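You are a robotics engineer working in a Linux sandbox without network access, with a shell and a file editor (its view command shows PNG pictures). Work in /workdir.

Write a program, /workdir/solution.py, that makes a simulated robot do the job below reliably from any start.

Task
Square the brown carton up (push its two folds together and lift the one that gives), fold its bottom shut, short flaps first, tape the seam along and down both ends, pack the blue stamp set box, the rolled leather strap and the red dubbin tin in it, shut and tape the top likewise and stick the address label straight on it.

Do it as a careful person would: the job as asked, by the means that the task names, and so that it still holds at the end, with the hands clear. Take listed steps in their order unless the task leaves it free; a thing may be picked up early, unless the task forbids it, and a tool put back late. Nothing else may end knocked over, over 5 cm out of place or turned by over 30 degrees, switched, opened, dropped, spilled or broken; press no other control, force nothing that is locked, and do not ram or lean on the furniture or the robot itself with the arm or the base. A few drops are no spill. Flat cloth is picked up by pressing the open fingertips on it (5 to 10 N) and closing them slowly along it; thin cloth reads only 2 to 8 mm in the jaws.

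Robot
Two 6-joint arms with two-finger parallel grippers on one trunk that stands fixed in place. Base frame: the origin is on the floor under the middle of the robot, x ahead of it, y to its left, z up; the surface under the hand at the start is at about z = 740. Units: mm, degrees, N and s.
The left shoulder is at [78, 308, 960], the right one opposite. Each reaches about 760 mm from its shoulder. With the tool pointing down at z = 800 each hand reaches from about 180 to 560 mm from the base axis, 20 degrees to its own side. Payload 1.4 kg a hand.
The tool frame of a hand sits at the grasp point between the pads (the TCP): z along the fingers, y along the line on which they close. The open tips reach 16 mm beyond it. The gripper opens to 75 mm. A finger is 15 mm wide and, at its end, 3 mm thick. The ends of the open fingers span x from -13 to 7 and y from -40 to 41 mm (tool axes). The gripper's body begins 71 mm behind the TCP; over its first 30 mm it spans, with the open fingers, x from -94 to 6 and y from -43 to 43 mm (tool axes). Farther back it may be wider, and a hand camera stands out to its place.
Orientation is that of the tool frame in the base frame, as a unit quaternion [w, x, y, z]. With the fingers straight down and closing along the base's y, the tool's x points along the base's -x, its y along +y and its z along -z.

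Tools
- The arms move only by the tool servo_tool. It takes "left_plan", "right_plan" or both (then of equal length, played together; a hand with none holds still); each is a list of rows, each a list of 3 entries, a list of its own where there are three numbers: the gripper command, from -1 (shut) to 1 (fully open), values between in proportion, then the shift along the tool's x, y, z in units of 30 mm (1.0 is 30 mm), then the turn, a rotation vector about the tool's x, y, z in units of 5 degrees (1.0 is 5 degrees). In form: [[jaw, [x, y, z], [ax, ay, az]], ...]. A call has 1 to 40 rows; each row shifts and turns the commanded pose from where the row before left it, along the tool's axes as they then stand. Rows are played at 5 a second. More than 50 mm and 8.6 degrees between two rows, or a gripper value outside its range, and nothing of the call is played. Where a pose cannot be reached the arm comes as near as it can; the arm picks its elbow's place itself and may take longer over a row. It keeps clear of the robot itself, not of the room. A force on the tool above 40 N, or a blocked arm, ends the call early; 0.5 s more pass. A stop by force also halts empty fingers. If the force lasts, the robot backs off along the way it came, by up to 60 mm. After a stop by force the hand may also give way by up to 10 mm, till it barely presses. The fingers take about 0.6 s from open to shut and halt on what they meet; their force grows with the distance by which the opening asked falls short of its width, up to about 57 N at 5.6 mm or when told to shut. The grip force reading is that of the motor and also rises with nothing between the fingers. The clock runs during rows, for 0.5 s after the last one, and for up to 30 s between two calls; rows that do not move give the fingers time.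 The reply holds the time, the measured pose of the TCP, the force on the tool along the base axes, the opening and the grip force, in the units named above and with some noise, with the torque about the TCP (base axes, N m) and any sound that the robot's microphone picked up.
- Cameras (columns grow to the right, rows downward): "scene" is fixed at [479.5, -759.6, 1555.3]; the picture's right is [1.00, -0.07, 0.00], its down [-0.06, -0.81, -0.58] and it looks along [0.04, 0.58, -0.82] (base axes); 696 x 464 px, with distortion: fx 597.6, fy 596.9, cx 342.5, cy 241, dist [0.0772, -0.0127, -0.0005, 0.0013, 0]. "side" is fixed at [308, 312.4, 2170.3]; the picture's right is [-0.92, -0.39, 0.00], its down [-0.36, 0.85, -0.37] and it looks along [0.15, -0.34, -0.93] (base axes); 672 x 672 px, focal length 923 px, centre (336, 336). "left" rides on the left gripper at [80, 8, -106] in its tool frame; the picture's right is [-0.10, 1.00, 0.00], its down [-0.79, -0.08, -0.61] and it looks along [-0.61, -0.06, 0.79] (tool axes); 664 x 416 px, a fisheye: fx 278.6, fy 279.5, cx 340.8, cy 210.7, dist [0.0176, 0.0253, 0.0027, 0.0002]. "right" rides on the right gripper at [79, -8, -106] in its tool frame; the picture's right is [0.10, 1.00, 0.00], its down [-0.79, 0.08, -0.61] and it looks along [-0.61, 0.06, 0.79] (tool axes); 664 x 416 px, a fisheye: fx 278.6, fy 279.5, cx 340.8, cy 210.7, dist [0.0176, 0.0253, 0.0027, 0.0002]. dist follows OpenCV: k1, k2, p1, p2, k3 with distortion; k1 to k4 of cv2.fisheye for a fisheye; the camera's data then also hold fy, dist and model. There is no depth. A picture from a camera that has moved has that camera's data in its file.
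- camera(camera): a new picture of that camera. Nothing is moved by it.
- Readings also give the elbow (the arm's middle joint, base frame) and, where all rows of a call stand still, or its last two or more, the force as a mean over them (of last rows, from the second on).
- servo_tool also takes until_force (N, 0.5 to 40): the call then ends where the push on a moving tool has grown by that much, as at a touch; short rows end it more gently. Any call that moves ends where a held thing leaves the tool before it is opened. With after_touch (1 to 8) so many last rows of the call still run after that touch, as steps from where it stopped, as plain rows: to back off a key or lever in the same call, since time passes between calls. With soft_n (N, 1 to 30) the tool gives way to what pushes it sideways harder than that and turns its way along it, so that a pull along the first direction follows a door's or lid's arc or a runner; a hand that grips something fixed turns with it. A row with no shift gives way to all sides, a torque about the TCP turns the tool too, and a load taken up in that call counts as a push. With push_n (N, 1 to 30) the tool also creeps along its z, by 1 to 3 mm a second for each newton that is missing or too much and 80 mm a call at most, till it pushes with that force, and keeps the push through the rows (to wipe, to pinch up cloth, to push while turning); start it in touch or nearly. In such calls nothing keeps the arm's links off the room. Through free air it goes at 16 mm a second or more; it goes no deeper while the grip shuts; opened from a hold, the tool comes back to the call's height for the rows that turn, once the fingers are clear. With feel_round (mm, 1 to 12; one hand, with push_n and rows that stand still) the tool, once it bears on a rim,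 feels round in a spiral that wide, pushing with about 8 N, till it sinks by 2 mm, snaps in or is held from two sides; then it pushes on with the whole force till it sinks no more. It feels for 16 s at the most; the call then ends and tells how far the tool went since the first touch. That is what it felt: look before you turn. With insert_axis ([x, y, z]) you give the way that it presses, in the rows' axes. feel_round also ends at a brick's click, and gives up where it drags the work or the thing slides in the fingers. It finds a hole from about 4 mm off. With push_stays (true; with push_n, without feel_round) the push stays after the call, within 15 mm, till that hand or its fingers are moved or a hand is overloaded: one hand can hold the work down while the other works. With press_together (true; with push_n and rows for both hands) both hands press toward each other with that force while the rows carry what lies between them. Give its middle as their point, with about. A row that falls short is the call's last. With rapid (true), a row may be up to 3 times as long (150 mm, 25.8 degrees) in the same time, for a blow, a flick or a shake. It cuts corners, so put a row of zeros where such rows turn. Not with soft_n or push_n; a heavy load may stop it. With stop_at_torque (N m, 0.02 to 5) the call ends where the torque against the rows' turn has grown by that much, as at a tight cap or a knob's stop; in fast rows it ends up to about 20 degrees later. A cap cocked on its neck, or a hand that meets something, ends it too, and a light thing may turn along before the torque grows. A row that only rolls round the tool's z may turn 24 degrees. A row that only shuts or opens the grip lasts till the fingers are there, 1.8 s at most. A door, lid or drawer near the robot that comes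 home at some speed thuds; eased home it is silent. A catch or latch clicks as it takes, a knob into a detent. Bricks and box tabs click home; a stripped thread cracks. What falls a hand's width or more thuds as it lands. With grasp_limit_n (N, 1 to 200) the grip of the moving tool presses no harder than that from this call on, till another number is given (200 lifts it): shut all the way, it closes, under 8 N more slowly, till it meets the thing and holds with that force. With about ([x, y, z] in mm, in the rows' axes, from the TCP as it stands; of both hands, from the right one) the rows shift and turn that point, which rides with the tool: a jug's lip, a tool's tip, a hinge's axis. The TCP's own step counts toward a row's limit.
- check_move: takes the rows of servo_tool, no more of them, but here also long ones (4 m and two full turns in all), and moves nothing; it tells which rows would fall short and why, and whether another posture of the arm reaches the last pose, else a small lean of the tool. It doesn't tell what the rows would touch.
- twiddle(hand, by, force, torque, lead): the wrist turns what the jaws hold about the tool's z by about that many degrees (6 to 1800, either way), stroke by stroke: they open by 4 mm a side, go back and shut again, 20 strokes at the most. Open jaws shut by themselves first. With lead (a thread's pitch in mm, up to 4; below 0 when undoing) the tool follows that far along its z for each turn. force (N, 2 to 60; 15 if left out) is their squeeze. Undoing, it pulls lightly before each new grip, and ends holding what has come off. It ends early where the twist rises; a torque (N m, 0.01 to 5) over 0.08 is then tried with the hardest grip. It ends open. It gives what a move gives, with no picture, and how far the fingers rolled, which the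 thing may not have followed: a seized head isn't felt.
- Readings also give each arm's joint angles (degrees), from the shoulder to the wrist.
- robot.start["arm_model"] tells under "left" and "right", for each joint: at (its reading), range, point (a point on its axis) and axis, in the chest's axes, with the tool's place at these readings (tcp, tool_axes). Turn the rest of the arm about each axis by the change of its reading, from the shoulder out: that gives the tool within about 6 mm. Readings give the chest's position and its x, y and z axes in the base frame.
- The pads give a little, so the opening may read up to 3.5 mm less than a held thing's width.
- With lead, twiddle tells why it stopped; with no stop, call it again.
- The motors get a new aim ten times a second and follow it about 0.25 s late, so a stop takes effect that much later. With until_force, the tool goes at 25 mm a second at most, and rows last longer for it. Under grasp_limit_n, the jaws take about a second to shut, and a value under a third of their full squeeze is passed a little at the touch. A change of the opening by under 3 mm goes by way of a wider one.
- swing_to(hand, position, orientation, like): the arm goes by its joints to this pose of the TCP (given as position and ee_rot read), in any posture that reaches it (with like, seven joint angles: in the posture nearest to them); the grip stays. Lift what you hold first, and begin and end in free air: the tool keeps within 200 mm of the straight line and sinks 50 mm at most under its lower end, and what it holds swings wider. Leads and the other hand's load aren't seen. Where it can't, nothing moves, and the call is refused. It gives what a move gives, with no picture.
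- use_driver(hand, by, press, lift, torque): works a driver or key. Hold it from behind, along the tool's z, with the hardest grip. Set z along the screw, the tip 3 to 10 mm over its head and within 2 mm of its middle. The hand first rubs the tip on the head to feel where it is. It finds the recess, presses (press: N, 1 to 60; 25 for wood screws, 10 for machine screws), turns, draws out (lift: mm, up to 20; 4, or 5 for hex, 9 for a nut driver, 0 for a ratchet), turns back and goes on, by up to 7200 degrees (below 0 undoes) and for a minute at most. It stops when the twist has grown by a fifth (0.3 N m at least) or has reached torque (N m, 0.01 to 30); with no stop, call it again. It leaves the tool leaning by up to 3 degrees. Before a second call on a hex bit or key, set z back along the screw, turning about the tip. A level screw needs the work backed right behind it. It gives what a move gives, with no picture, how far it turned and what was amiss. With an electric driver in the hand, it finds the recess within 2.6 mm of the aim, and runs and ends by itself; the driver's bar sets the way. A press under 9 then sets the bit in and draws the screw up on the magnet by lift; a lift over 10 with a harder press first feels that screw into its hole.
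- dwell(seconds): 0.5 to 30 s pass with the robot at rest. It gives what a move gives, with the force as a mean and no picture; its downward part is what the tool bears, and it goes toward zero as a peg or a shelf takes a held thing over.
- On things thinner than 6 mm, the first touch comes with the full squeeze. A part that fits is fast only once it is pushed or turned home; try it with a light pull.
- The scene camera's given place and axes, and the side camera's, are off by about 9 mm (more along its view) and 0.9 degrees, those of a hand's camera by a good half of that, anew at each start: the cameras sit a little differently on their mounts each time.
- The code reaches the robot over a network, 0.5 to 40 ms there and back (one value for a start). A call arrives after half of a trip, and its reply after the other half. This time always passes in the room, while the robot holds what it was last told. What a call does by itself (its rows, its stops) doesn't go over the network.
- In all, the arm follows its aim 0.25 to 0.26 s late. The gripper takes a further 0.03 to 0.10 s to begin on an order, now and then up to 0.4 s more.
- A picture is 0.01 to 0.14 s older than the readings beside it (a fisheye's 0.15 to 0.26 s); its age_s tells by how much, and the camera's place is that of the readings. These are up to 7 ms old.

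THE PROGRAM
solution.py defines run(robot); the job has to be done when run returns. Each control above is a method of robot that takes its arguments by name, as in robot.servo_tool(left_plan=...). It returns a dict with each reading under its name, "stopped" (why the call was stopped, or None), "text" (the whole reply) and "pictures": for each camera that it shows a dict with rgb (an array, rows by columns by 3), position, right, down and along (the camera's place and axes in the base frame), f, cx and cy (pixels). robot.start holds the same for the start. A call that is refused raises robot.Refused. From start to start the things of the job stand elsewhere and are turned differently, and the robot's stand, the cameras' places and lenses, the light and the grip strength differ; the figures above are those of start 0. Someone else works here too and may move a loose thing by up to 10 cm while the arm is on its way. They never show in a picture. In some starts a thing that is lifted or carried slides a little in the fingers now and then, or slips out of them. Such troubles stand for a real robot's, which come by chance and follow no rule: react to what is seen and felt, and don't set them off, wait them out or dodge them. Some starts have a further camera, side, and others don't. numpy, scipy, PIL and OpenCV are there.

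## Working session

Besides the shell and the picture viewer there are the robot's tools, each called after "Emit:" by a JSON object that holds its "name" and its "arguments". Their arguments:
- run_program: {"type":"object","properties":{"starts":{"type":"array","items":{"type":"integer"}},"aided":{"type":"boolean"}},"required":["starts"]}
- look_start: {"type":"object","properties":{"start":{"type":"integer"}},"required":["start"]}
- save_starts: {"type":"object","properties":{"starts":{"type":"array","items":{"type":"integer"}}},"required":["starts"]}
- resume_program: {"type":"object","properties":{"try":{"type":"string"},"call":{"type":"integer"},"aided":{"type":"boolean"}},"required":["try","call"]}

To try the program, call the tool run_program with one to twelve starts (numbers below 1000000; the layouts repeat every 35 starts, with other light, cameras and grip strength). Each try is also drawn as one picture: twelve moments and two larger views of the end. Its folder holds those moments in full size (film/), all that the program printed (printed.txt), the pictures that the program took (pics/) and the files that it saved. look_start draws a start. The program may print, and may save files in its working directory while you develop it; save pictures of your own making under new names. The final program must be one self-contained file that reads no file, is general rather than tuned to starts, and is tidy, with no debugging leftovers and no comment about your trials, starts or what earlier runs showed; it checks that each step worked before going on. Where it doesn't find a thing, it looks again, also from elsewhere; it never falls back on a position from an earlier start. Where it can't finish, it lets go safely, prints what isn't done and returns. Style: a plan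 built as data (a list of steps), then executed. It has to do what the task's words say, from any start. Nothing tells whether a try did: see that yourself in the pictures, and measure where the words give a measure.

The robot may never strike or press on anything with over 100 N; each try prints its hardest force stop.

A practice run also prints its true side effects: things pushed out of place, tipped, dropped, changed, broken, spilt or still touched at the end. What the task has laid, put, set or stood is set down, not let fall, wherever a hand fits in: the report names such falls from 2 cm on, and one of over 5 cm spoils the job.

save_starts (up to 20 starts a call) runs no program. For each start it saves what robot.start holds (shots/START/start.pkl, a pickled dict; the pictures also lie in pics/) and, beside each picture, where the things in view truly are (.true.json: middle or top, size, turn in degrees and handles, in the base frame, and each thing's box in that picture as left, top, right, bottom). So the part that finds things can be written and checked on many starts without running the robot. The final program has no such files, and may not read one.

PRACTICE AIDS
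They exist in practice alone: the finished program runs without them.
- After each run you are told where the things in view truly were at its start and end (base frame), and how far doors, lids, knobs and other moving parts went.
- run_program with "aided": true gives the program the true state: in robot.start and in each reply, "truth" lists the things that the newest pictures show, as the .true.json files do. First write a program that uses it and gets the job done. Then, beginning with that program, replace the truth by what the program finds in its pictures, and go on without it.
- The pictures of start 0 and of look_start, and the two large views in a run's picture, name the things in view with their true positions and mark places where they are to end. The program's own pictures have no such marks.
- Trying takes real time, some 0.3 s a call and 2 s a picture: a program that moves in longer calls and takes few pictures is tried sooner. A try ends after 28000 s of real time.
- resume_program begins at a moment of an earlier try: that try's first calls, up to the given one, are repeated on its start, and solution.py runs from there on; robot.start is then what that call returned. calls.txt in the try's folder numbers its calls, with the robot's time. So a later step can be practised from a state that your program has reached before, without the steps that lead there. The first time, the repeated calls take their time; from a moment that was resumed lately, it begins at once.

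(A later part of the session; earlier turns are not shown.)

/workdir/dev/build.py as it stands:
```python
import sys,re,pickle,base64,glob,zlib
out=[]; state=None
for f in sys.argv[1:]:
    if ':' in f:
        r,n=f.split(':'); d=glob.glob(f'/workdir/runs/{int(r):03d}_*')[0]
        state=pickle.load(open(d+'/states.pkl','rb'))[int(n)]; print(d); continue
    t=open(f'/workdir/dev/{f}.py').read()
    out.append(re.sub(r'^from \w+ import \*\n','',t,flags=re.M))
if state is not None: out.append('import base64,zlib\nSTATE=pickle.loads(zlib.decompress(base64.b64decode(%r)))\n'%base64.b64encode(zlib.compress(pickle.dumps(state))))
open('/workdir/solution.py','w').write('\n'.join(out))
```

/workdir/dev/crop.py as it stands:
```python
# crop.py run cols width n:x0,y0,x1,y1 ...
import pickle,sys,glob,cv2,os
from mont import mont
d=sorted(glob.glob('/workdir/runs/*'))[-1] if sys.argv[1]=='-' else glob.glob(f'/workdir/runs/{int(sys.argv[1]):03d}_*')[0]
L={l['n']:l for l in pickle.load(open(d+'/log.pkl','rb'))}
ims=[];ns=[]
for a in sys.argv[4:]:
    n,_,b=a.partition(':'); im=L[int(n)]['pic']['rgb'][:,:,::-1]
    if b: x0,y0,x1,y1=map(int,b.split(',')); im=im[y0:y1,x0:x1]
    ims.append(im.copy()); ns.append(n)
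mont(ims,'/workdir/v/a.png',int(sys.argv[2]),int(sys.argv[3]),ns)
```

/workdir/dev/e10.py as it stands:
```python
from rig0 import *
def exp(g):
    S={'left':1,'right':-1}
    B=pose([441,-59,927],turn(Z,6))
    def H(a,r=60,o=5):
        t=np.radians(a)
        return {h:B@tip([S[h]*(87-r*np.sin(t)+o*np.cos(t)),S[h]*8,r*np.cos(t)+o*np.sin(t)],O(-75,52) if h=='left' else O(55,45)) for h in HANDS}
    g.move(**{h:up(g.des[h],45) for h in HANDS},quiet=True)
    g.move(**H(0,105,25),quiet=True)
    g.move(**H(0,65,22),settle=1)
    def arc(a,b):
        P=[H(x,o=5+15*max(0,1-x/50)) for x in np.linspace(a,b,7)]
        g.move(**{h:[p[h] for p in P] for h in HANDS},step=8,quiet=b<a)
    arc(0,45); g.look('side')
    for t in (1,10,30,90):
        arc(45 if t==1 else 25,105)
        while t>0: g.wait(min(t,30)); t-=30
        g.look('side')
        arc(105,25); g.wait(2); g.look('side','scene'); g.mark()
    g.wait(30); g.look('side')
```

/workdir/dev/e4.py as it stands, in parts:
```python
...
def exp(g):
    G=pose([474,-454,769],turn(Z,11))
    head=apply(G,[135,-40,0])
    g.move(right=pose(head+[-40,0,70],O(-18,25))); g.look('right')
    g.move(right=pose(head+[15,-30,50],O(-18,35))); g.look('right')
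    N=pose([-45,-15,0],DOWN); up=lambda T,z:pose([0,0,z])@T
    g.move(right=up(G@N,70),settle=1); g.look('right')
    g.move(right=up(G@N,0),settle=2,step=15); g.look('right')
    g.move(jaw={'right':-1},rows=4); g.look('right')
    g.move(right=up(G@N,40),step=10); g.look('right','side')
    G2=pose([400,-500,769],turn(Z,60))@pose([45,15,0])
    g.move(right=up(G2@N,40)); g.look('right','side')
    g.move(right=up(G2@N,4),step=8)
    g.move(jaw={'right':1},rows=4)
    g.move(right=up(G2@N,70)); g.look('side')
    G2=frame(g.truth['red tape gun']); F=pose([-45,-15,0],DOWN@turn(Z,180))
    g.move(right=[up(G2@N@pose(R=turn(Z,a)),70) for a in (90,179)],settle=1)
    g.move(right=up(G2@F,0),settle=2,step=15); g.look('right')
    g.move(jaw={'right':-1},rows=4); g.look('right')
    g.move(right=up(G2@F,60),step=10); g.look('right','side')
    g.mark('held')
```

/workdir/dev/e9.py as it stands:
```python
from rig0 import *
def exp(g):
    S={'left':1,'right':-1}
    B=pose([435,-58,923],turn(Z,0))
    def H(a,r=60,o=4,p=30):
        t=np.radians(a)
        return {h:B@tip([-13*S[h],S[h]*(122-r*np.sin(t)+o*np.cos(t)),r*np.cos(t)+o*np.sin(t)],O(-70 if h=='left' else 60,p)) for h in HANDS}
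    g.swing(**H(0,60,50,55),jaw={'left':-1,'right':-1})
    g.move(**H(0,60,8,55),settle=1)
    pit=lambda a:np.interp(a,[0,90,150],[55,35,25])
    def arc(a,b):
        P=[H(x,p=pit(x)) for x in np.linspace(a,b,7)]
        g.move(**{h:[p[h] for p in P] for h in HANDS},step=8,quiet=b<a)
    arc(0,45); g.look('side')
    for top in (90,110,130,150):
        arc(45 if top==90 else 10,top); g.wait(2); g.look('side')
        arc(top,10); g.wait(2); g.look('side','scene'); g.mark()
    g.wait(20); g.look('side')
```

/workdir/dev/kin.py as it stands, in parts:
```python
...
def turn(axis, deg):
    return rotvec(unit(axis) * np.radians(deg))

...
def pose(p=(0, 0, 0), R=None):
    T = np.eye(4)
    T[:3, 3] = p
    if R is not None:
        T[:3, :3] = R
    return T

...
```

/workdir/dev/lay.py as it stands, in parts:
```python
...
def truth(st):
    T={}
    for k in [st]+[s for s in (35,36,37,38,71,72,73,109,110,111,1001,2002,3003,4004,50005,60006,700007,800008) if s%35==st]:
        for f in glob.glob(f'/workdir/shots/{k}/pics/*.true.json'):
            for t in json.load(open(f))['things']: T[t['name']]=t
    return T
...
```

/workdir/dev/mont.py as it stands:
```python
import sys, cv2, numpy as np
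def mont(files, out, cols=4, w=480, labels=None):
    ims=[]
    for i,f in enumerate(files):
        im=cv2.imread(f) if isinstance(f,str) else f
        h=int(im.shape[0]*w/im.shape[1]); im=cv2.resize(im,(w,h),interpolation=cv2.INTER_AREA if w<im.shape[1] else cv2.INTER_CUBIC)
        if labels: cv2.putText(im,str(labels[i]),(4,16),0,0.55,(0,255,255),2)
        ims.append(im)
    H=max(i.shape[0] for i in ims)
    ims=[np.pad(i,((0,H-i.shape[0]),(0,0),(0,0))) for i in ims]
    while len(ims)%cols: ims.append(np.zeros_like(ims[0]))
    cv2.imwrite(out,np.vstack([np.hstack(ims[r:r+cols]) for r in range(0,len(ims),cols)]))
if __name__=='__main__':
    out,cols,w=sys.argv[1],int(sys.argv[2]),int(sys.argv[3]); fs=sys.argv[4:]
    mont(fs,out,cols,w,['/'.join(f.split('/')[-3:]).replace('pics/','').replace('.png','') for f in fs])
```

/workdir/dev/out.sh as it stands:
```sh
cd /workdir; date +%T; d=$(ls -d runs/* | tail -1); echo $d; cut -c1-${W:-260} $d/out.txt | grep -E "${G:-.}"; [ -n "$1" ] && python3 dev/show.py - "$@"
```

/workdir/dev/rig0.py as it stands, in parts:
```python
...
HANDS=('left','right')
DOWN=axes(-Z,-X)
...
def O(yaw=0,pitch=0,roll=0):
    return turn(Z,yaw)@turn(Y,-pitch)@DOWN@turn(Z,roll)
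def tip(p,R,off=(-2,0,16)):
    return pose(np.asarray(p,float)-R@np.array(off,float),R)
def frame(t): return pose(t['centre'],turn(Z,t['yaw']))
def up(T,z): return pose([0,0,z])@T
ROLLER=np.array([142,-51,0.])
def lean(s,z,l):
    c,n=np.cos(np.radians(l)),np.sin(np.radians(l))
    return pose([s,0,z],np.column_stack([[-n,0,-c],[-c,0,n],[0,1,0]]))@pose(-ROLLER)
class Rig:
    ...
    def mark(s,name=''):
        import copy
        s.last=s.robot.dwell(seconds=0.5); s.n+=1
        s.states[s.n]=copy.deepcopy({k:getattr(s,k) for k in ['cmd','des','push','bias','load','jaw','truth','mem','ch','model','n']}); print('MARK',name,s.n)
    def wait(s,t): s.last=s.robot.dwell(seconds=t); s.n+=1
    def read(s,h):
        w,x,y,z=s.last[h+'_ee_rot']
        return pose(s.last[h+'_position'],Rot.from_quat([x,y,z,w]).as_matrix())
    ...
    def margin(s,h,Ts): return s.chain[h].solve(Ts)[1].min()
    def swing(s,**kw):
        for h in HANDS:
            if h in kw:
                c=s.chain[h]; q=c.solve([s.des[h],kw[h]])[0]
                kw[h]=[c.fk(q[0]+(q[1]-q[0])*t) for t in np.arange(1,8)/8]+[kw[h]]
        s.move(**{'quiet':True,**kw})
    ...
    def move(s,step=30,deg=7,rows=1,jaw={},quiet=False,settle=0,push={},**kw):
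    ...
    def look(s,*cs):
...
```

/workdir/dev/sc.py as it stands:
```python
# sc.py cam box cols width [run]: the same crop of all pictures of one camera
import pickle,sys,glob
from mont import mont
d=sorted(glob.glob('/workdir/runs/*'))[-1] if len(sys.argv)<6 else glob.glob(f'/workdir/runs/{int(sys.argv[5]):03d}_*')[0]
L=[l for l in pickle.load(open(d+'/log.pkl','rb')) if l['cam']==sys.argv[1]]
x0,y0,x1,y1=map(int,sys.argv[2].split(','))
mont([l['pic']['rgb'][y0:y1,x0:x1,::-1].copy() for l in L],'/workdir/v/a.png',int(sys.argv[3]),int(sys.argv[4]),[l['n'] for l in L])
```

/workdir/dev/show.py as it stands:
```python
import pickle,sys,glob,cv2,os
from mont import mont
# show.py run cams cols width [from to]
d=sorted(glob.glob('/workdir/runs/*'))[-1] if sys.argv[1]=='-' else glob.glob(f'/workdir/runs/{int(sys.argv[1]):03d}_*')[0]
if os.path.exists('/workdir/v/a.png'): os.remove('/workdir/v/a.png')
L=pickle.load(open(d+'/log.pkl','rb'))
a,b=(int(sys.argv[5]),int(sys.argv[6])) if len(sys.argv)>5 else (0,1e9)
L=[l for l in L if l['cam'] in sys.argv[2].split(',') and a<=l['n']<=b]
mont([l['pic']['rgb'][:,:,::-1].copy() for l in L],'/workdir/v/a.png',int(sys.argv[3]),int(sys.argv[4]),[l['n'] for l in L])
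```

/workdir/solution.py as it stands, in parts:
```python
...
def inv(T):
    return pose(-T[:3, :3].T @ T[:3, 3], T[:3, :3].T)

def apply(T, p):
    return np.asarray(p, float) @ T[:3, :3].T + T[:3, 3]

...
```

View /workdir/v/a.png

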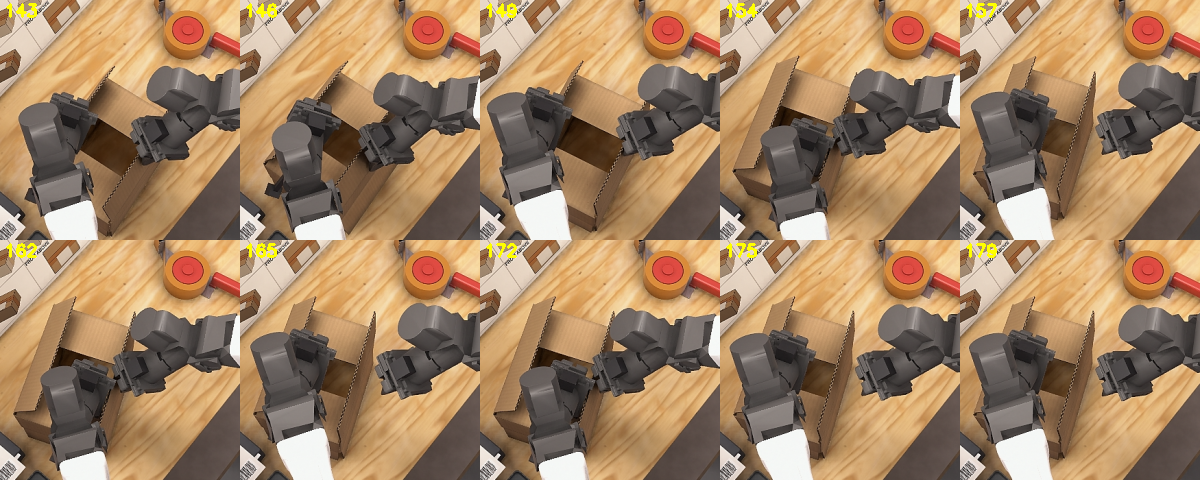

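```bash
cd /workdir; python3 - <<'E'
s=open('dev/e9.py').read()
a=s.index("    g.swing("); b=s.index("    pit=")
s=s[:a]+s[b:]
a=s.index("    arc(0,45)")
s=s[:a]+'''    at=10
    for top,t in ((130,0),(130,0),(130,10),(130,60),(150,0),(165,0),(180,0)):
        arc(at,top); at=50
        while t>0: g.wait(min(t,30)); t-=30
        g.look('side')
        arc(top,at); g.wait(1); g.look('side'); g.mark()
    g.wait(30); g.look('side')
'''
s=s.replace("quiet=b<a","quiet=True")
open('dev/e11.py','w').write(s)
E
python3 dev/build.py kin cam rig0 e11 18:129 && python3 dev/dry.py 1
```

```text
/workdir/runs/018_start1
dry ok
```

Emit:
{"name": "resume_program", "arguments": {"try": "018_start1", "call": 129, "aided": true}}

```text
start 1: the program ran to its end; ended at 344 s after 47 calls; force stops 0; side effects: none; picture: runs/020_start1/film.png
truly, at the start (base frame, mm): brown carton middle [424.0, -41.0, 742.0], turned -84.0 degrees; blue stamp set box middle [429.0, 225.0, 762.0], turned -90.0 degrees; brown carton inside top [380.0, -46.0, 828.0], turned -84.0 degrees; rolled leather strap middle [341.0, 268.0, 760.0], turned -90.0 degrees; red dubbin tin middle [341.0, 182.0, 764.0], turned -90.0 degrees; address label middle [537.0, 193.0, 815.0], turned -89.0 degrees; brown carton left bottom flap middle [331.0, -15.0, 749.0], turned to 0.0 degrees (shut 90.0, open 0.0); brown carton front bottom flap middle [331.0, -51.0, 742.0], turned to 0.0 degrees (shut 90.0, open 0.0); brown carton back bottom flap middle [348.0, -220.0, 752.0], turned to 0.0 degrees (shut 90.0, open 0.0); brown carton left wall middle [421.0, -7.0, 749.0], turned to 2.0 degrees (shut 90.0, open 0.0); brown carton right bottom flap middle [355.0, -254.0, 745.0], turned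 to -0.0 degrees (shut 90.0, open 0.0); brown carton back wall middle [441.0, -211.0, 752.0], turned to 178.0 degrees (shut 90.0, open 0.0); brown carton right wall middle [445.0, -246.0, 745.0], turned to 2.0 degrees (shut 90.0, open 0.0); brown carton left top flap middle [510.0, 2.0, 749.0], turned to 0.0 degrees (shut 90.0, open 0.0); brown carton front top flap middle [518.0, -32.0, 742.0], turned to 0.0 degrees (shut 90.0, open 0.0); brown carton back top flap middle [535.0, -201.0, 752.0], turned to 0.0 degrees (shut 90.0, open 0.0)
truly, at the end (base frame, mm): brown carton middle [356.0, -65.0, 876.0], turned -84.0 degrees; blue stamp set box middle [429.0, 225.0, 762.0], turned -90.0 degrees; brown carton inside top [442.0, -56.0, 921.0], turned -84.0 degrees; rolled leather strap middle [341.0, 268.0, 760.0], turned -90.0 degrees; red dubbin tin middle [341.0, 182.0, 764.0], turned -90.0 degrees; address label middle [537.0, 193.0, 815.0], turned -89.0 degrees; brown carton right bottom flap middle [452.0, -136.0, 926.0], turned to 86.3 degrees (shut 90.0, open 0.0); brown carton left bottom flap middle [434.0, 20.0, 926.0], turned to 86.2 degrees (shut 90.0, open 0.0); brown carton right wall middle [456.0, -179.0, 876.0], turned to 88.5 degrees (shut 90.0, open 0.0); brown carton left wall middle [430.0, 63.0, 876.0], turned to 88.5 degrees (shut 90.0, open 0.0); brown carton front bottom flap middle [355.0, -65.0, 970.0], turned to -1.3 degrees (shut 90.0, open 0.0); brown carton back bottom flap middle [530.0, -51.0, 970.0], turned to -1.3 degrees (shut 90.0, open 0.0); brown carton back wall middle [529.0, -51.0, 876.0], turned to 91.5 degrees (shut 90.0, open 0.0); brown carton right top flap middle [455.0, -179.0, 787.0], turned to -0.0 degrees (shut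 90.0, open 0.0); brown carton left top flap middle [430.0, 63.0, 787.0], turned to -0.0 degrees (shut 90.0, open 0.0); brown carton front top flap middle [356.0, -65.0, 783.0], turned to 0.2 degrees (shut 90.0, open 0.0)
truly, parts that move: brown carton left bottom flap turns from 90 (shut) to 0 (open) degrees: 0 at the start, 0 to 148.8 on the way, 86.2 at the end; brown carton front bottom flap turns from 90 (shut) to 0 (open) degrees: 0 at the start, -2.8 to 1 on the way, -1.3 at the end; brown carton back bottom flap turns from 90 (shut) to 0 (open) degrees: 0 at the start, -2.4 to 0 on the way, -1.3 at the end; brown carton left wall turns from 90 (shut) to 0 (open) degrees: 2 at the start, 2 to 88.5 on the way, 88.5 at the end; brown carton right bottom flap turns from 90 (shut) to 0 (open) degrees: -0 at the start, -0 to 147.5 on the way, 86.3 at the end; brown carton back wall turns from 90 (shut) to 0 (open) degrees: 178 at the start, 91.5 to 178 on the way, 91.5 at the end; brown carton right wall turns from 90 (shut) to 0 (open) degrees: 2 at the start, 2 to 88.5 on the way, 88.5 at the end; brown carton left top flap turns from 90 (shut) to 0 (open) degrees: 0 at the start, 0 to 0 on the way, -0 at the end
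```

```bash
cd /workdir; sh dev/out.sh
```

```text
16:59:49
runs/020_start1
  LOOK 131 ton 355,-66,876 y-83 t90 babf=-1 batf=1 baw=92 fbf=-1 ftf=0 lbf=119 ltf=0 lw=87 rbf=123 rtf=0 rw=87
  LOOK 134 lbf=69 rbf=71
MARK  135
  LOOK 137 lbf=121 rbf=122
  LOOK 140 lbf=70 rbf=72
MARK  141
  LOOK 144 babf=-1 lbf=120 rbf=123
  LOOK 147 lbf=71 rbf=74
MARK  148
  LOOK 152 ton 355,-65,876 y-83 t90 lbf=123 rbf=124
  LOOK 155 ton 354,-65,876 y-83 t90 lbf=74 rbf=75
MARK  156
  LOOK 158 ton 354,-66,876 y-83 t90 lbf=137 rbf=140
  LOOK 161 ton 354,-65,876 y-83 t90 lbf=78 rbf=79
MARK  162
  LOOK 164 ton 357,-65,876 y-83 t90 ftf=-1 lbf=148 rbf=147
  LOOK 167 ton 355,-65,876 y-83 t90 ftf=0 lbf=84 rbf=84
MARK  168
  LOOK 170 ton 361,-65,876 y-84 t90 ftf=-3 lbf=145 rbf=144
  LOOK 173 ton 356,-65,876 y-84 t90 ftf=0 lbf=86 rbf=86
MARK  174
  LOOK 176 
```

```bash
cd /workdir
python3 - <<'E'
s=open('dev/e10.py').read()
s=s.replace("for t in (1,10,30,90):","for t in (1,30):").replace("up(g.des[h],45)","up(g.des[h],70)")
open('dev/e10.py','w').write(s)
E
python3 dev/build.py kin cam rig0 e10 20:174 && python3 dev/dry.py 1
```

```text
/workdir/runs/020_start1
dry ok
```

Emit:
{"name": "resume_program", "arguments": {"try": "020_start1", "call": 174, "aided": true}}

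```text
start 1: the program ran to its end; ended at 404 s after 24 calls; force stops 0; side effects: none; picture: runs/021_start1/film.png
truly, at the start (base frame, mm): brown carton middle [424.0, -41.0, 742.0], turned -84.0 degrees; blue stamp set box middle [429.0, 225.0, 762.0], turned -90.0 degrees; brown carton inside top [380.0, -46.0, 828.0], turned -84.0 degrees; rolled leather strap middle [341.0, 268.0, 760.0], turned -90.0 degrees; red dubbin tin middle [341.0, 182.0, 764.0], turned -90.0 degrees; address label middle [537.0, 193.0, 815.0], turned -89.0 degrees; brown carton left bottom flap middle [331.0, -15.0, 749.0], turned to 0.0 degrees (shut 90.0, open 0.0); brown carton front bottom flap middle [331.0, -51.0, 742.0], turned to 0.0 degrees (shut 90.0, open 0.0); brown carton back bottom flap middle [348.0, -220.0, 752.0], turned to 0.0 degrees (shut 90.0, open 0.0); brown carton left wall middle [421.0, -7.0, 749.0], turned to 2.0 degrees (shut 90.0, open 0.0); brown carton right bottom flap middle [355.0, -254.0, 745.0], turned to -0.0 degrees (shut 90.0, open 0.0); brown carton back wall middle [441.0, -211.0, 752.0], turned to 178.0 degrees (shut 90.0, open 0.0); brown carton right wall middle [445.0, -246.0, 745.0], turned to 2.0 degrees (shut 90.0, open 0.0); brown carton left top flap middle [510.0, 2.0, 749.0], turned to 0.0 degrees (shut 90.0, open 0.0); brown carton front top flap middle [518.0, -32.0, 742.0], turned to 0.0 degrees (shut 90.0, open 0.0); brown carton back top flap middle [535.0, -201.0, 752.0], turned to 0.0 degrees (shut 90.0, open 0.0)
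truly, at the end (base frame, mm): brown carton middle [423.0, -63.0, 876.0], turned -67.0 degrees; blue stamp set box middle [429.0, 225.0, 762.0], turned -90.0 degrees; rolled leather strap middle [341.0, 268.0, 760.0], turned -90.0 degrees; red dubbin tin middle [341.0, 182.0, 764.0], turned -90.0 degrees; address label middle [537.0, 193.0, 815.0], turned -89.0 degrees; brown carton back bottom flap middle [563.0, -10.0, 963.0], turned to 34.2 degrees (shut 90.0, open 0.0); brown carton front bottom flap middle [425.0, -62.0, 970.0], turned to 2.8 degrees (shut 90.0, open 0.0); brown carton right bottom flap middle [537.0, -103.0, 924.0], turned to 88.5 degrees (shut 90.0, open 0.0); brown carton left bottom flap middle [472.0, 40.0, 925.0], turned to 87.5 degrees (shut 90.0, open 0.0); brown carton back wall middle [585.0, 0.0, 876.0], turned to 92.3 degrees (shut 90.0, open 0.0); brown carton right wall middle [553.0, -143.0, 876.0], turned to 87.7 degrees (shut 90.0, open 0.0); brown carton left wall middle [456.0, 80.0, 876.0], turned to 87.7 degrees (shut 90.0, open 0.0); brown carton front top flap middle [423.0, -63.0, 783.0], turned to -0.1 degrees (shut 90.0, open 0.0); brown carton back top flap middle [584.0, 0.0, 783.0], turned to 1.3 degrees (shut 90.0, open 0.0); brown carton right top flap middle [552.0, -143.0, 787.0], turned to -0.0 degrees (shut 90.0, open 0.0); brown carton left top flap middle [456.0, 80.0, 787.0], turned to -0.0 degrees (shut 90.0, open 0.0)
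truly, parts that move: brown carton left bottom flap turns from 90 (shut) to 0 (open) degrees: 0 at the start, 0 to 148.8 on the way, 87.5 at the end; brown carton front bottom flap turns from 90 (shut) to 0 (open) degrees: 0 at the start, -1.4 to 15.3 on the way, 2.8 at the end; brown carton back bottom flap turns from 90 (shut) to 0 (open) degrees: 0 at the start, -1.5 to 34.3 on the way, 34.2 at the end; brown carton left wall turns from 90 (shut) to 0 (open) degrees: 2 at the start, 2 to 88.8 on the way, 87.7 at the end; brown carton right bottom flap turns from 90 (shut) to 0 (open) degrees: -0 at the start, -0 to 147.5 on the way, 88.5 at the end; brown carton back wall turns from 90 (shut) to 0 (open) degrees: 178 at the start, 91.2 to 178 on the way, 92.3 at the end; brown carton right wall turns from 90 (shut) to 0 (open) degrees: 2 at the start, 2 to 88.8 on the way, 87.7 at the end; brown carton left top flap turns from 90 (shut) to 0 (open) degrees: 0 at the start, 0 to 0 on the way, -0 at the end
```

```bash
cd /workdir; sh dev/out.sh; python3 dev/sc.py side 180,130,530,480 6 200
```

```text
17:06:20
runs/021_start1
178 l 543,-26,999 e 0,1,-1 0,0,0 F -1,1,-1 w 0
178 r 329,-88,1001 e 2,1,-1 0,0,0 F 1,0,1 w 0
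179 l 500,-30,989 e 16,3,7 0,-4,1 F 7,1,2 w 0
179 r 367,-81,980 e -20,2,-4 1,5,1 F -8,-2,4 w 0
  LOOK 180 ton 362,-69,876 y-82 t90 babf=33 batf=4 baw=91 fbf=15 ftf=-2 lbf=86 ltf=0 lw=88 rbf=87 rw=88
181 l 470,-34,934 e 7,2,9 -1,-2,1 F 4,3,4 w 0
181 r 410,-76,933 e 2,4,7 1,-1,0 F -5,-2,7 w 0
  LOOK 183 ton 421,-62,876 y-70 t90 batf=1 baw=92 fbf=4 ftf=0 lbf=87 lw=87 rbf=88 rtf=0 rw=87
  LOOK 187 ton 423,-62,876 y-68 t90 fbf=2
MARK  188
189 l 465,-33,929 e 2,2,5 0,-1,0 F 3,3,3 w 0
189 r 407,-80,931 e -1,1,5 0,0,0 F -2,-2,6 w 0
  LOOK 191 rbf=88
  LOOK 195 ton 423,-63,876 y-67 t90
MARK  196
  LOOK 198 
```

View /workdir/v/a.png

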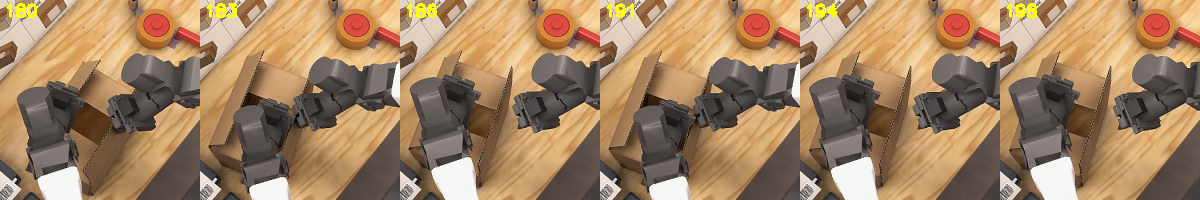

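```bash
cd /workdir; python3 dev/crop.py - 3 450 180:240,190,460,420 183:200,190,420,420 195:270,20,500,270; python3 - <<'E'
import pickle
L={l['n']:l for l in pickle.load(open('/workdir/runs/021_start1/log.pkl','rb'))}
for t in L[180]['truth']:
    if 'bottom' in t['name']: print(t)
E
```

```text
{'name': 'brown carton front bottom flap', 'centre': [373.0, -67.0, 969.0], 'handles': [[377.0, -27.0, 1002.0]], 'moves': 'turns', 'axis': [-0.14, 0.99, 0.0], 'pivot': [362.0, -69.0, 927.0], 'now': 15.3, 'shut_open': [90.0, 0.0]}
{'name': 'brown carton back bottom flap', 'centre': [511.0, -51.0, 963.0], 'handles': [[497.0, -92.0, 992.0]], 'moves': 'turns', 'axis': [0.14, -0.99, 0.0], 'pivot': [534.0, -47.0, 927.0], 'now': 33.9, 'shut_open': [90.0, 0.0]}
{'name': 'brown carton left bottom flap', 'centre': [436.0, 20.0, 926.0], 'handles': [[468.0, -11.0, 928.0]], 'moves': 'turns', 'axis': [0.99, 0.12, 0.0], 'pivot': [431.0, 63.0, 923.0], 'now': 86.2, 'shut_open': [90.0, 0.0]}
{'name': 'brown carton right bottom flap', 'centre': [460.0, -136.0, 925.0], 'handles': [[429.0, -105.0, 927.0]], 'moves': 'turns', 'axis': [-0.99, -0.12, 0.0], 'pivot': [465.0, -179.0, 923.0], 'now': 87.3, 'shut_open': [90.0, 0.0]}
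```

View /workdir/v/a.png

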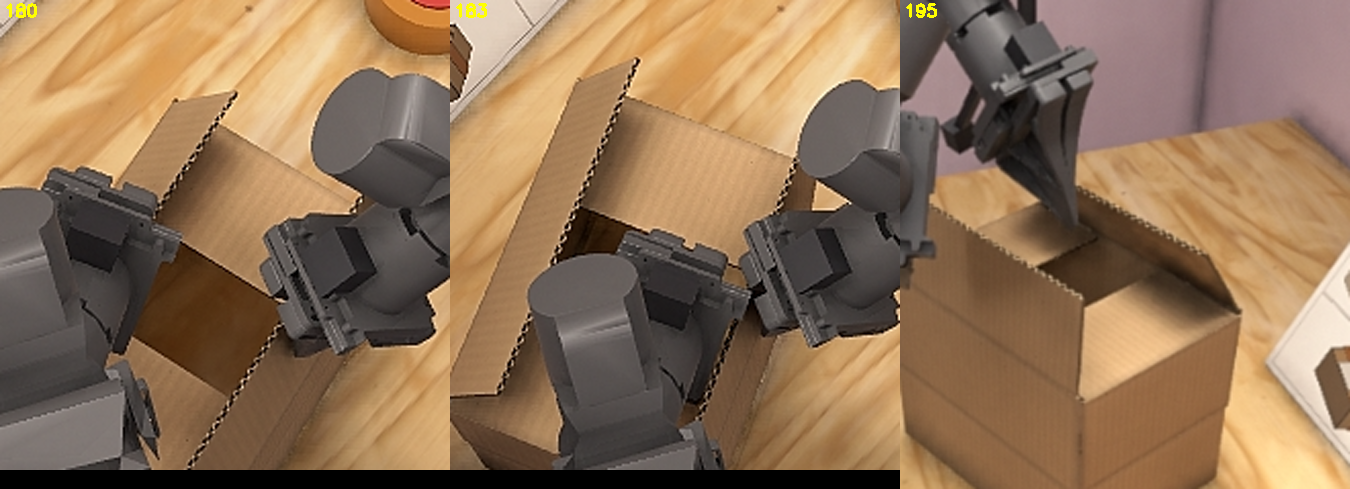

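```bash
cd /workdir
cat > dev/e12.py <<'E'
from rig0 import *
def exp(g):
    S={'left':1,'right':-1}
    B=pose([442,-58,923],turn(Z,5))
    def H(a,r=60,o=4):
        t=np.radians(a); p=np.interp(a,[0,90,150,175],[55,35,15,0])
        return {h:B@tip([-13*S[h],S[h]*(122-r*np.sin(t)+o*np.cos(t)),r*np.cos(t)+o*np.sin(t)],O(-80 if h=='left' else 70,p)) for h in HANDS}
    for h in HANDS: print([int(g.margin(h,[H(a)[h]])) for a in range(130,180,5)])
    def arc(a,b,**k):
        P=[H(x) for x in np.linspace(a,b,7)]
        g.move(**{h:[p[h] for p in P] for h in HANDS},step=8,quiet=b<a,**k)
    arc(50,165,push={h:[0,3*S[h],-1] for h in HANDS}); g.wait(3); g.look('side')
    arc(165,50,push={h:[0,0,0] for h in HANDS}); g.look('side'); g.mark()
    c=g.truth['brown carton']; B=pose([*c['centre'][:2],927],turn(Z,c['yaw']+90))@pose([87,0,0])
    def L(x,z): return {h:B@tip([S[h]*x,S[h]*8,z],O(-75,52) if h=='left' else O(55,45)) for h in HANDS}
    g.move(**{h:up(g.des[h],70) for h in HANDS},quiet=True)
    g.move(**L(112,105),quiet=True)
    g.move(**L(108,62),settle=1)
    for x,z,fx,fz in ((80,62,3,0),(60,59,4,1),(45,52,4,2),(35,40,3,3),(28,20,1,4),(28,3,0,5)):
        g.move(**L(x,z),step=6,push={h:[-S[h]*fx,0,-fz] for h in HANDS}); g.look('side')
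    g.mark('down'); g.wait(20)
    g.move(**L(45,80),step=8,push={h:[0,0,0] for h in HANDS}); g.look('side','scene'); g.mark()
E
python3 dev/build.py kin cam rig0 e12 20:174 && python3 dev/dry.py 1 v | head -2;python3 dev/dry.py 1
```

```text
/workdir/runs/020_start1
[37, 35, 34, 33, 31, 28, 25, 22, 18, 15]
[34, 33, 32, 31, 30, 28, 26, 24, 21, 19]
dry ok
```

Emit:
{"name": "resume_program", "arguments": {"try": "020_start1", "call": 174, "aided": true}}

```text
start 1: the program ran to its end; ended at 328 s after 7 calls; force stops 0; side effects: none; picture: runs/022_start1/film.png
truly, at the start (base frame, mm): brown carton middle [424.0, -41.0, 742.0], turned -84.0 degrees; blue stamp set box middle [429.0, 225.0, 762.0], turned -90.0 degrees; brown carton inside top [380.0, -46.0, 828.0], turned -84.0 degrees; rolled leather strap middle [341.0, 268.0, 760.0], turned -90.0 degrees; red dubbin tin middle [341.0, 182.0, 764.0], turned -90.0 degrees; address label middle [537.0, 193.0, 815.0], turned -89.0 degrees; brown carton left bottom flap middle [331.0, -15.0, 749.0], turned to 0.0 degrees (shut 90.0, open 0.0); brown carton front bottom flap middle [331.0, -51.0, 742.0], turned to 0.0 degrees (shut 90.0, open 0.0); brown carton back bottom flap middle [348.0, -220.0, 752.0], turned to 0.0 degrees (shut 90.0, open 0.0); brown carton left wall middle [421.0, -7.0, 749.0], turned to 2.0 degrees (shut 90.0, open 0.0); brown carton right bottom flap middle [355.0, -254.0, 745.0], turned to -0.0 degrees (shut 90.0, open 0.0); brown carton back wall middle [441.0, -211.0, 752.0], turned to 178.0 degrees (shut 90.0, open 0.0); brown carton right wall middle [445.0, -246.0, 745.0], turned to 2.0 degrees (shut 90.0, open 0.0); brown carton left top flap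 middle [510.0, 2.0, 749.0], turned to 0.0 degrees (shut 90.0, open 0.0); brown carton front top flap middle [518.0, -32.0, 742.0], turned to 0.0 degrees (shut 90.0, open 0.0); brown carton back top flap middle [535.0, -201.0, 752.0], turned to 0.0 degrees (shut 90.0, open 0.0)
truly, at the end (base frame, mm): brown carton middle [341.0, -43.0, 876.0], turned -96.0 degrees; blue stamp set box middle [429.0, 225.0, 762.0], turned -90.0 degrees; brown carton inside top [427.0, -52.0, 921.0], turned -96.0 degrees; rolled leather strap middle [341.0, 268.0, 760.0], turned -90.0 degrees; red dubbin tin middle [341.0, 182.0, 764.0], turned -90.0 degrees; address label middle [537.0, 193.0, 815.0], turned -89.0 degrees; brown carton back bottom flap middle [513.0, -68.0, 970.0], turned to -1.3 degrees (shut 90.0, open 0.0); brown carton front bottom flap middle [340.0, -43.0, 970.0], turned to -1.3 degrees (shut 90.0, open 0.0); brown carton left bottom flap middle [433.0, 24.0, 912.0], turned to 104.4 degrees (shut 90.0, open 0.0); brown carton right bottom flap middle [420.0, -135.0, 912.0], turned to 104.6 degrees (shut 90.0, open 0.0); brown carton left wall middle [439.0, 66.0, 876.0], turned to 87.7 degrees (shut 90.0, open 0.0); brown carton right wall middle [414.0, -177.0, 876.0], turned to 87.7 degrees (shut 90.0, open 0.0); brown carton back wall middle [512.0, -68.0, 876.0], turned to 92.3 degrees (shut 90.0, open 0.0); brown carton left top flap middle [439.0, 66.0, 787.0], turned to -0.0 degrees (shut 90.0, open 0.0); brown carton right top flap middle [414.0, -177.0, 787.0], turned to -0.0 degrees (shut 90.0, open 0.0); brown carton back top flap middle [512.0, -68.0, 783.0], turned to 0.6 degrees (shut 90.0, open 0.0)
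truly, parts that move: brown carton left bottom flap turns from 90 (shut) to 0 (open) degrees: 0 at the start, 0 to 164.9 on the way, 104.4 at the end; brown carton front bottom flap turns from 90 (shut) to 0 (open) degrees: 0 at the start, -1.3 to 0 on the way, -1.3 at the end; brown carton back bottom flap turns from 90 (shut) to 0 (open) degrees: 0 at the start, -1.3 to 0 on the way, -1.3 at the end; brown carton left wall turns from 90 (shut) to 0 (open) degrees: 2 at the start, 2 to 88.5 on the way, 87.7 at the end; brown carton right bottom flap turns from 90 (shut) to 0 (open) degrees: -0 at the start, -0 to 162.9 on the way, 104.6 at the end; brown carton back wall turns from 90 (shut) to 0 (open) degrees: 178 at the start, 91.5 to 178 on the way, 92.3 at the end; brown carton right wall turns from 90 (shut) to 0 (open) degrees: 2 at the start, 2 to 88.5 on the way, 87.7 at the end; brown carton left top flap turns from 90 (shut) to 0 (open) degrees: 0 at the start, 0 to 0 on the way, -0 at the end
```

```bash
cd /workdir; sh dev/out.sh; python3 dev/sc.py side 180,130,530,480 5 200
```

```text
17:12:42
runs/022_start1
[37, 35, 34, 33, 31, 28, 25, 22, 18, 15]
[34, 33, 32, 31, 30, 28, 26, 24, 21, 19]
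175 l 420,47,883 e 1,0,1 -1,0,0 F -2,0,0 w 0
175 r 465,-160,883 e 2,3,1 1,0,0 F -3,2,0 w 0
  LOOK 177 ton 347,-48,876 y-90 t90 babf=-1 batf=0 baw=97 fbf=-1 lbf=164 ltf=0 lw=82 rbf=162 rtf=0 rw=82
  LOOK 179 ton 341,-43,876 y-96 t90 baw=92 lbf=104 lw=87 rbf=104 rw=87
MARK  180
Traceback
    g.move(**L(112,105),quiet=True)
    if e>1.5 or (qc<r[:,0]).any() or (qc>r[:,1]).any(): raise RuntimeError(f'{h} out of reach {T[:3,3]} {qc} {e}')
RuntimeError: left out of reach [ 537.6  -42.2 1040.3] [ 27.4  58.7  13.8  70.3  50.7 -39.8] 13.181358477794253
```

View /workdir/v/a.png

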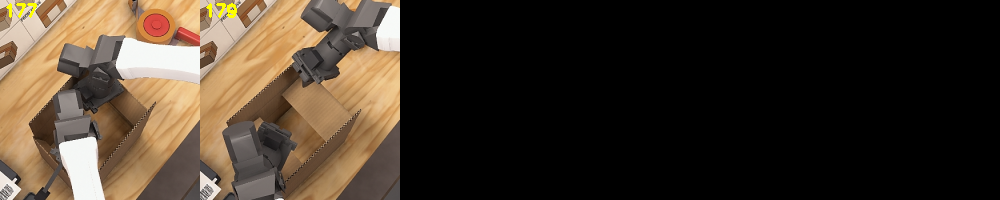

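```bash
cd /workdir; python3 - <<'E'
s=open('dev/e12.py').read()
a=s.index("    B=pose([442"); b=s.index("    c=g.truth")
s=s[:a]+s[b:]
s=s.replace("O(-75,52)","O(-72,62)").replace("O(55,45)","O(50,55)").replace("L(112,105)","L(108,98)")
open('dev/e13.py','w').write(s)
E
python3 dev/build.py kin cam rig0 e13 22:180 && python3 dev/dry.py 1
```

```text
/workdir/runs/022_start1
dry ok
```

Emit:
{"name": "resume_program", "arguments": {"try": "022_start1", "call": 180, "aided": true}}

```text
start 1: the program ran to its end; ended at 365 s after 22 calls; force stops 0; side effects: none; picture: runs/023_start1/film.png
truly, at the start (base frame, mm): brown carton middle [424.0, -41.0, 742.0], turned -84.0 degrees; blue stamp set box middle [429.0, 225.0, 762.0], turned -90.0 degrees; brown carton inside top [380.0, -46.0, 828.0], turned -84.0 degrees; rolled leather strap middle [341.0, 268.0, 760.0], turned -90.0 degrees; red dubbin tin middle [341.0, 182.0, 764.0], turned -90.0 degrees; address label middle [537.0, 193.0, 815.0], turned -89.0 degrees; brown carton left bottom flap middle [331.0, -15.0, 749.0], turned to 0.0 degrees (shut 90.0, open 0.0); brown carton front bottom flap middle [331.0, -51.0, 742.0], turned to 0.0 degrees (shut 90.0, open 0.0); brown carton back bottom flap middle [348.0, -220.0, 752.0], turned to 0.0 degrees (shut 90.0, open 0.0); brown carton left wall middle [421.0, -7.0, 749.0], turned to 2.0 degrees (shut 90.0, open 0.0); brown carton right bottom flap middle [355.0, -254.0, 745.0], turned to -0.0 degrees (shut 90.0, open 0.0); brown carton back wall middle [441.0, -211.0, 752.0], turned to 178.0 degrees (shut 90.0, open 0.0); brown carton right wall middle [445.0, -246.0, 745.0], turned to 2.0 degrees (shut 90.0, open 0.0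); brown carton left top flap middle [510.0, 2.0, 749.0], turned to 0.0 degrees (shut 90.0, open 0.0); brown carton front top flap middle [518.0, -32.0, 742.0], turned to 0.0 degrees (shut 90.0, open 0.0); brown carton back top flap middle [535.0, -201.0, 752.0], turned to 0.0 degrees (shut 90.0, open 0.0)
truly, at the end (base frame, mm): brown carton middle [349.0, -47.0, 876.0], turned -93.0 degrees; blue stamp set box middle [429.0, 225.0, 762.0], turned -90.0 degrees; brown carton inside top [435.0, -51.0, 921.0], turned -93.0 degrees; rolled leather strap middle [341.0, 268.0, 760.0], turned -90.0 degrees; red dubbin tin middle [341.0, 182.0, 764.0], turned -90.0 degrees; address label middle [537.0, 193.0, 815.0], turned -89.0 degrees; brown carton front bottom flap middle [383.0, -49.0, 953.0], turned to 53.0 degrees (shut 90.0, open 0.0); brown carton back bottom flap middle [487.0, -60.0, 953.0], turned to 53.6 degrees (shut 90.0, open 0.0); brown carton left bottom flap middle [437.0, 25.0, 915.0], turned to 100.4 degrees (shut 90.0, open 0.0); brown carton right bottom flap middle [433.0, -134.0, 916.0], turned to 100.3 degrees (shut 90.0, open 0.0); brown carton back wall middle [522.0, -62.0, 876.0], turned to 92.3 degrees (shut 90.0, open 0.0); brown carton left wall middle [441.0, 67.0, 876.0], turned to 87.7 degrees (shut 90.0, open 0.0); brown carton right wall middle [430.0, -176.0, 876.0], turned to 87.7 degrees (shut 90.0, open 0.0); brown carton front top flap middle [349.0, -47.0, 783.0], turned to 0.1 degrees (shut 90.0, open 0.0); brown carton back top flap middle [521.0, -62.0, 783.0], turned to 1.2 degrees (shut 90.0, open 0.0); brown carton left top flap middle [441.0, 67.0, 787.0], turned to -0.0 degrees (shut 90.0, open 0.0)
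truly, parts that move: brown carton left bottom flap turns from 90 (shut) to 0 (open) degrees: 0 at the start, 0 to 164.9 on the way, 100.4 at the end; brown carton front bottom flap turns from 90 (shut) to 0 (open) degrees: 0 at the start, -1.3 to 89.8 on the way, 53 at the end; brown carton back bottom flap turns from 90 (shut) to 0 (open) degrees: 0 at the start, -1.3 to 90.6 on the way, 53.6 at the end; brown carton left wall turns from 90 (shut) to 0 (open) degrees: 2 at the start, 2 to 88.5 on the way, 87.7 at the end; brown carton right bottom flap turns from 90 (shut) to 0 (open) degrees: -0 at the start, -0 to 162.9 on the way, 100.3 at the end; brown carton back wall turns from 90 (shut) to 0 (open) degrees: 178 at the start, 91.5 to 178 on the way, 92.3 at the end; brown carton right wall turns from 90 (shut) to 0 (open) degrees: 2 at the start, 2 to 88.5 on the way, 87.7 at the end; brown carton left top flap turns from 90 (shut) to 0 (open) degrees: 0 at the start, 0 to 0 on the way, -0 at the end
```

```bash
cd /workdir; sh dev/out.sh; python3 dev/sc.py side 180,130,530,480 7 180
```

```text
17:18:49
runs/023_start1
184 l 536,-43,1003 e 4,-2,9 -1,-2,0 F -1,2,7 w 0
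184 r 311,-57,998 e 2,2,1 0,-1,0 F 0,0,1 w 0
185 l 506,-40,1000 e 1,-3,5 -1,-1,-1 F 5,0,6 w 0
185 r 340,-61,997 e 4,0,1 1,0,-1 F -5,0,0 w 0
  LOOK 186 ton 340,-43,876 y-96 t90 babf=19 batf=0 baw=92 fbf=10 ftf=0 lbf=104 ltf=0 lw=87 rbf=104 rw=87
187 l 479,-35,986 e -6,1,-6 0,1,-1 F 7,-3,2 w 0
187 r 358,-62,993 e 1,1,0 1,0,-1 F -6,-2,3 w 0
  LOOK 188 ton 349,-47,876 y-93 t90 babf=42 batf=1 fbf=17
189 l 472,-33,983 e 2,1,-1 0,-1,-1 F 9,-2,2 w 0
189 r 372,-63,987 e 0,2,1 1,0,-1 F -8,-2,5 w 0
  LOOK 190 ton 350,-47,876 y-93 t90 babf=46 fbf=30 rbf=103
191 l 460,-32,969 e 0,1,-3 0,0,0 F 6,-3,3 w 0
191 r 383,-64,978 e 2,3,3 1,0,-1 F -6,-1,5 w 0
  LOOK 192 babf=62 fbf=46
193 l 453,-30,949 e 0,2,-4 0,0,0 F 4,-2,4 w 0
193 r 392,-64,961 e 3,3,7 1,-1,0 F -2,-1,7 w 0
  LOOK 194 ton 348,-47,876 y-93 t90 babf=80 batf=0 fbf=65
195 l 451,-29,936 e -2,4,0 1,0,0 F 0,-1,7 w 0
195 r 389,-64,940 e 1,3,3 0,0,0 F -1,-1,8 w 0
  LOOK 196 ton 349,-47,876 y-93 t90 babf=90 fbf=87
MARK down 197
199 l 472,-33,1014 e 2,1,1 0,0,1 F -2,0,-2 w 0
199 r 374,-62,1017 e 2,4,2 0,-1,1 F 1,0,-1 w 0
  LOOK 201 babf=53 fbf=53 lbf=100 rbf=100
MARK  202
```

View /workdir/v/a.png

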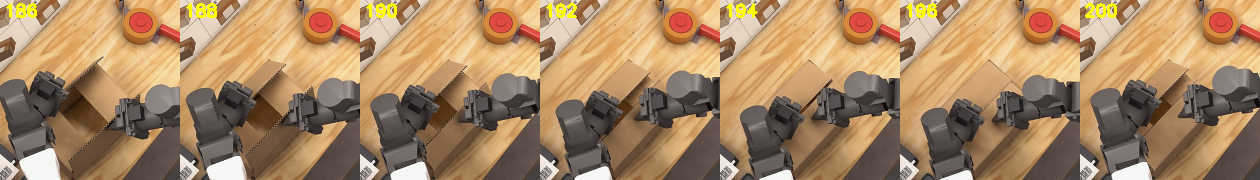

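```bash
cd /workdir
cat > dev/e14.py <<'E'
from rig0 import *
def exp(g):
    G=pose([474,-454,769],turn(Z,11)); N=pose([-62,-15,0],DOWN); Q=dict(quiet=True)
    B=pose([435,-55,929],turn(Z,-4))
    g.swing(right=pose([350,-300,1000],O(0,30)),jaw={'right':1,'left':1})
    g.move(right=up(G@N,70),left=B@tip([0,50,65],O(-90,45)),settle=1,**Q)
    g.move(right=G@N,settle=1,step=15,**Q); g.move(jaw={'right':-1},rows=4,**Q)
    G2=pose([400,-500,769],turn(Z,60))@pose([62,15,0])
    g.move(right=[up(G@N,30),up(G2@N,30),up(G2@N,3)],step=10,**Q); g.move(jaw={'right':1},rows=4,**Q)
    g.move(right=up(G2@N,70),**Q); g.look('side')
    G2=frame(g.truth['red tape gun']); F=pose([-38,-15,0],DOWN@turn(Z,180))
    g.move(right=[up(G2@N@pose(R=turn(Z,90)),70),up(G2@F,70)],settle=1,**Q)
    g.move(right=G2@F,settle=2,step=15,**Q); g.move(jaw={'right':-1},rows=4,**Q)
    g.load['right']=np.r_[4.2,apply(inv(F),[15,0,0])]
    g.move(right=up(G2@F,200),step=15,**Q)
    F=pose([-38,-15,0],turn(Y,-2.5)@DOWN@turn(Z,180)); g.mem['F']=F
    g.move(left=B@tip([0,50,0],O(-90,45)),step=6,push={'left':-12*Z}); g.look('side')
    c=g.truth['brown carton']; B=pose([*c['centre'][:2],929],turn(Z,c['yaw']+90))@pose([87,-2,0]); g.mem['B']=B
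    W=B@pose([0,-124,0],turn(Z,90)); R=lambda s,z,l:W@lean(s,z,l)@F
    P=lambda a,b:{'right':np.r_[W[:3,:3]@[a,0,b],apply(inv(F),ROLLER)]}
    g.move(right=R(-80,0,-20),**Q)
    g.move(right=R(-25,-50,-20),settle=2); g.look('side','scene'); g.mark('ready')
    g.move(right=R(-12,-50,-20),step=4,push=P(4,0)); g.look('scene')
    for z in (-30,-10,0): g.move(right=R(-12,z,-20),step=4)
    g.look('scene')
    g.move(right=R(-9,9,-10),step=4,push=P(3,-3)); g.move(right=R(0,12,0),step=4,push=P(0,-5))
    for s in (20,40,70): g.move(right=R(s,12,10),step=4)
    g.look('scene','side'); g.mark('laid')
E
python3 dev/build.py kin cam rig0 e14 23:202; sed -i "s/    G2=frame(g.truth\['red tape gun'\]); F/    F/" solution.py;  python3 dev/dry.py 1; python3 dev/build.py kin cam rig0 e14 23:202
```

```text
/workdir/runs/023_start1
dry ok
/workdir/runs/023_start1
```

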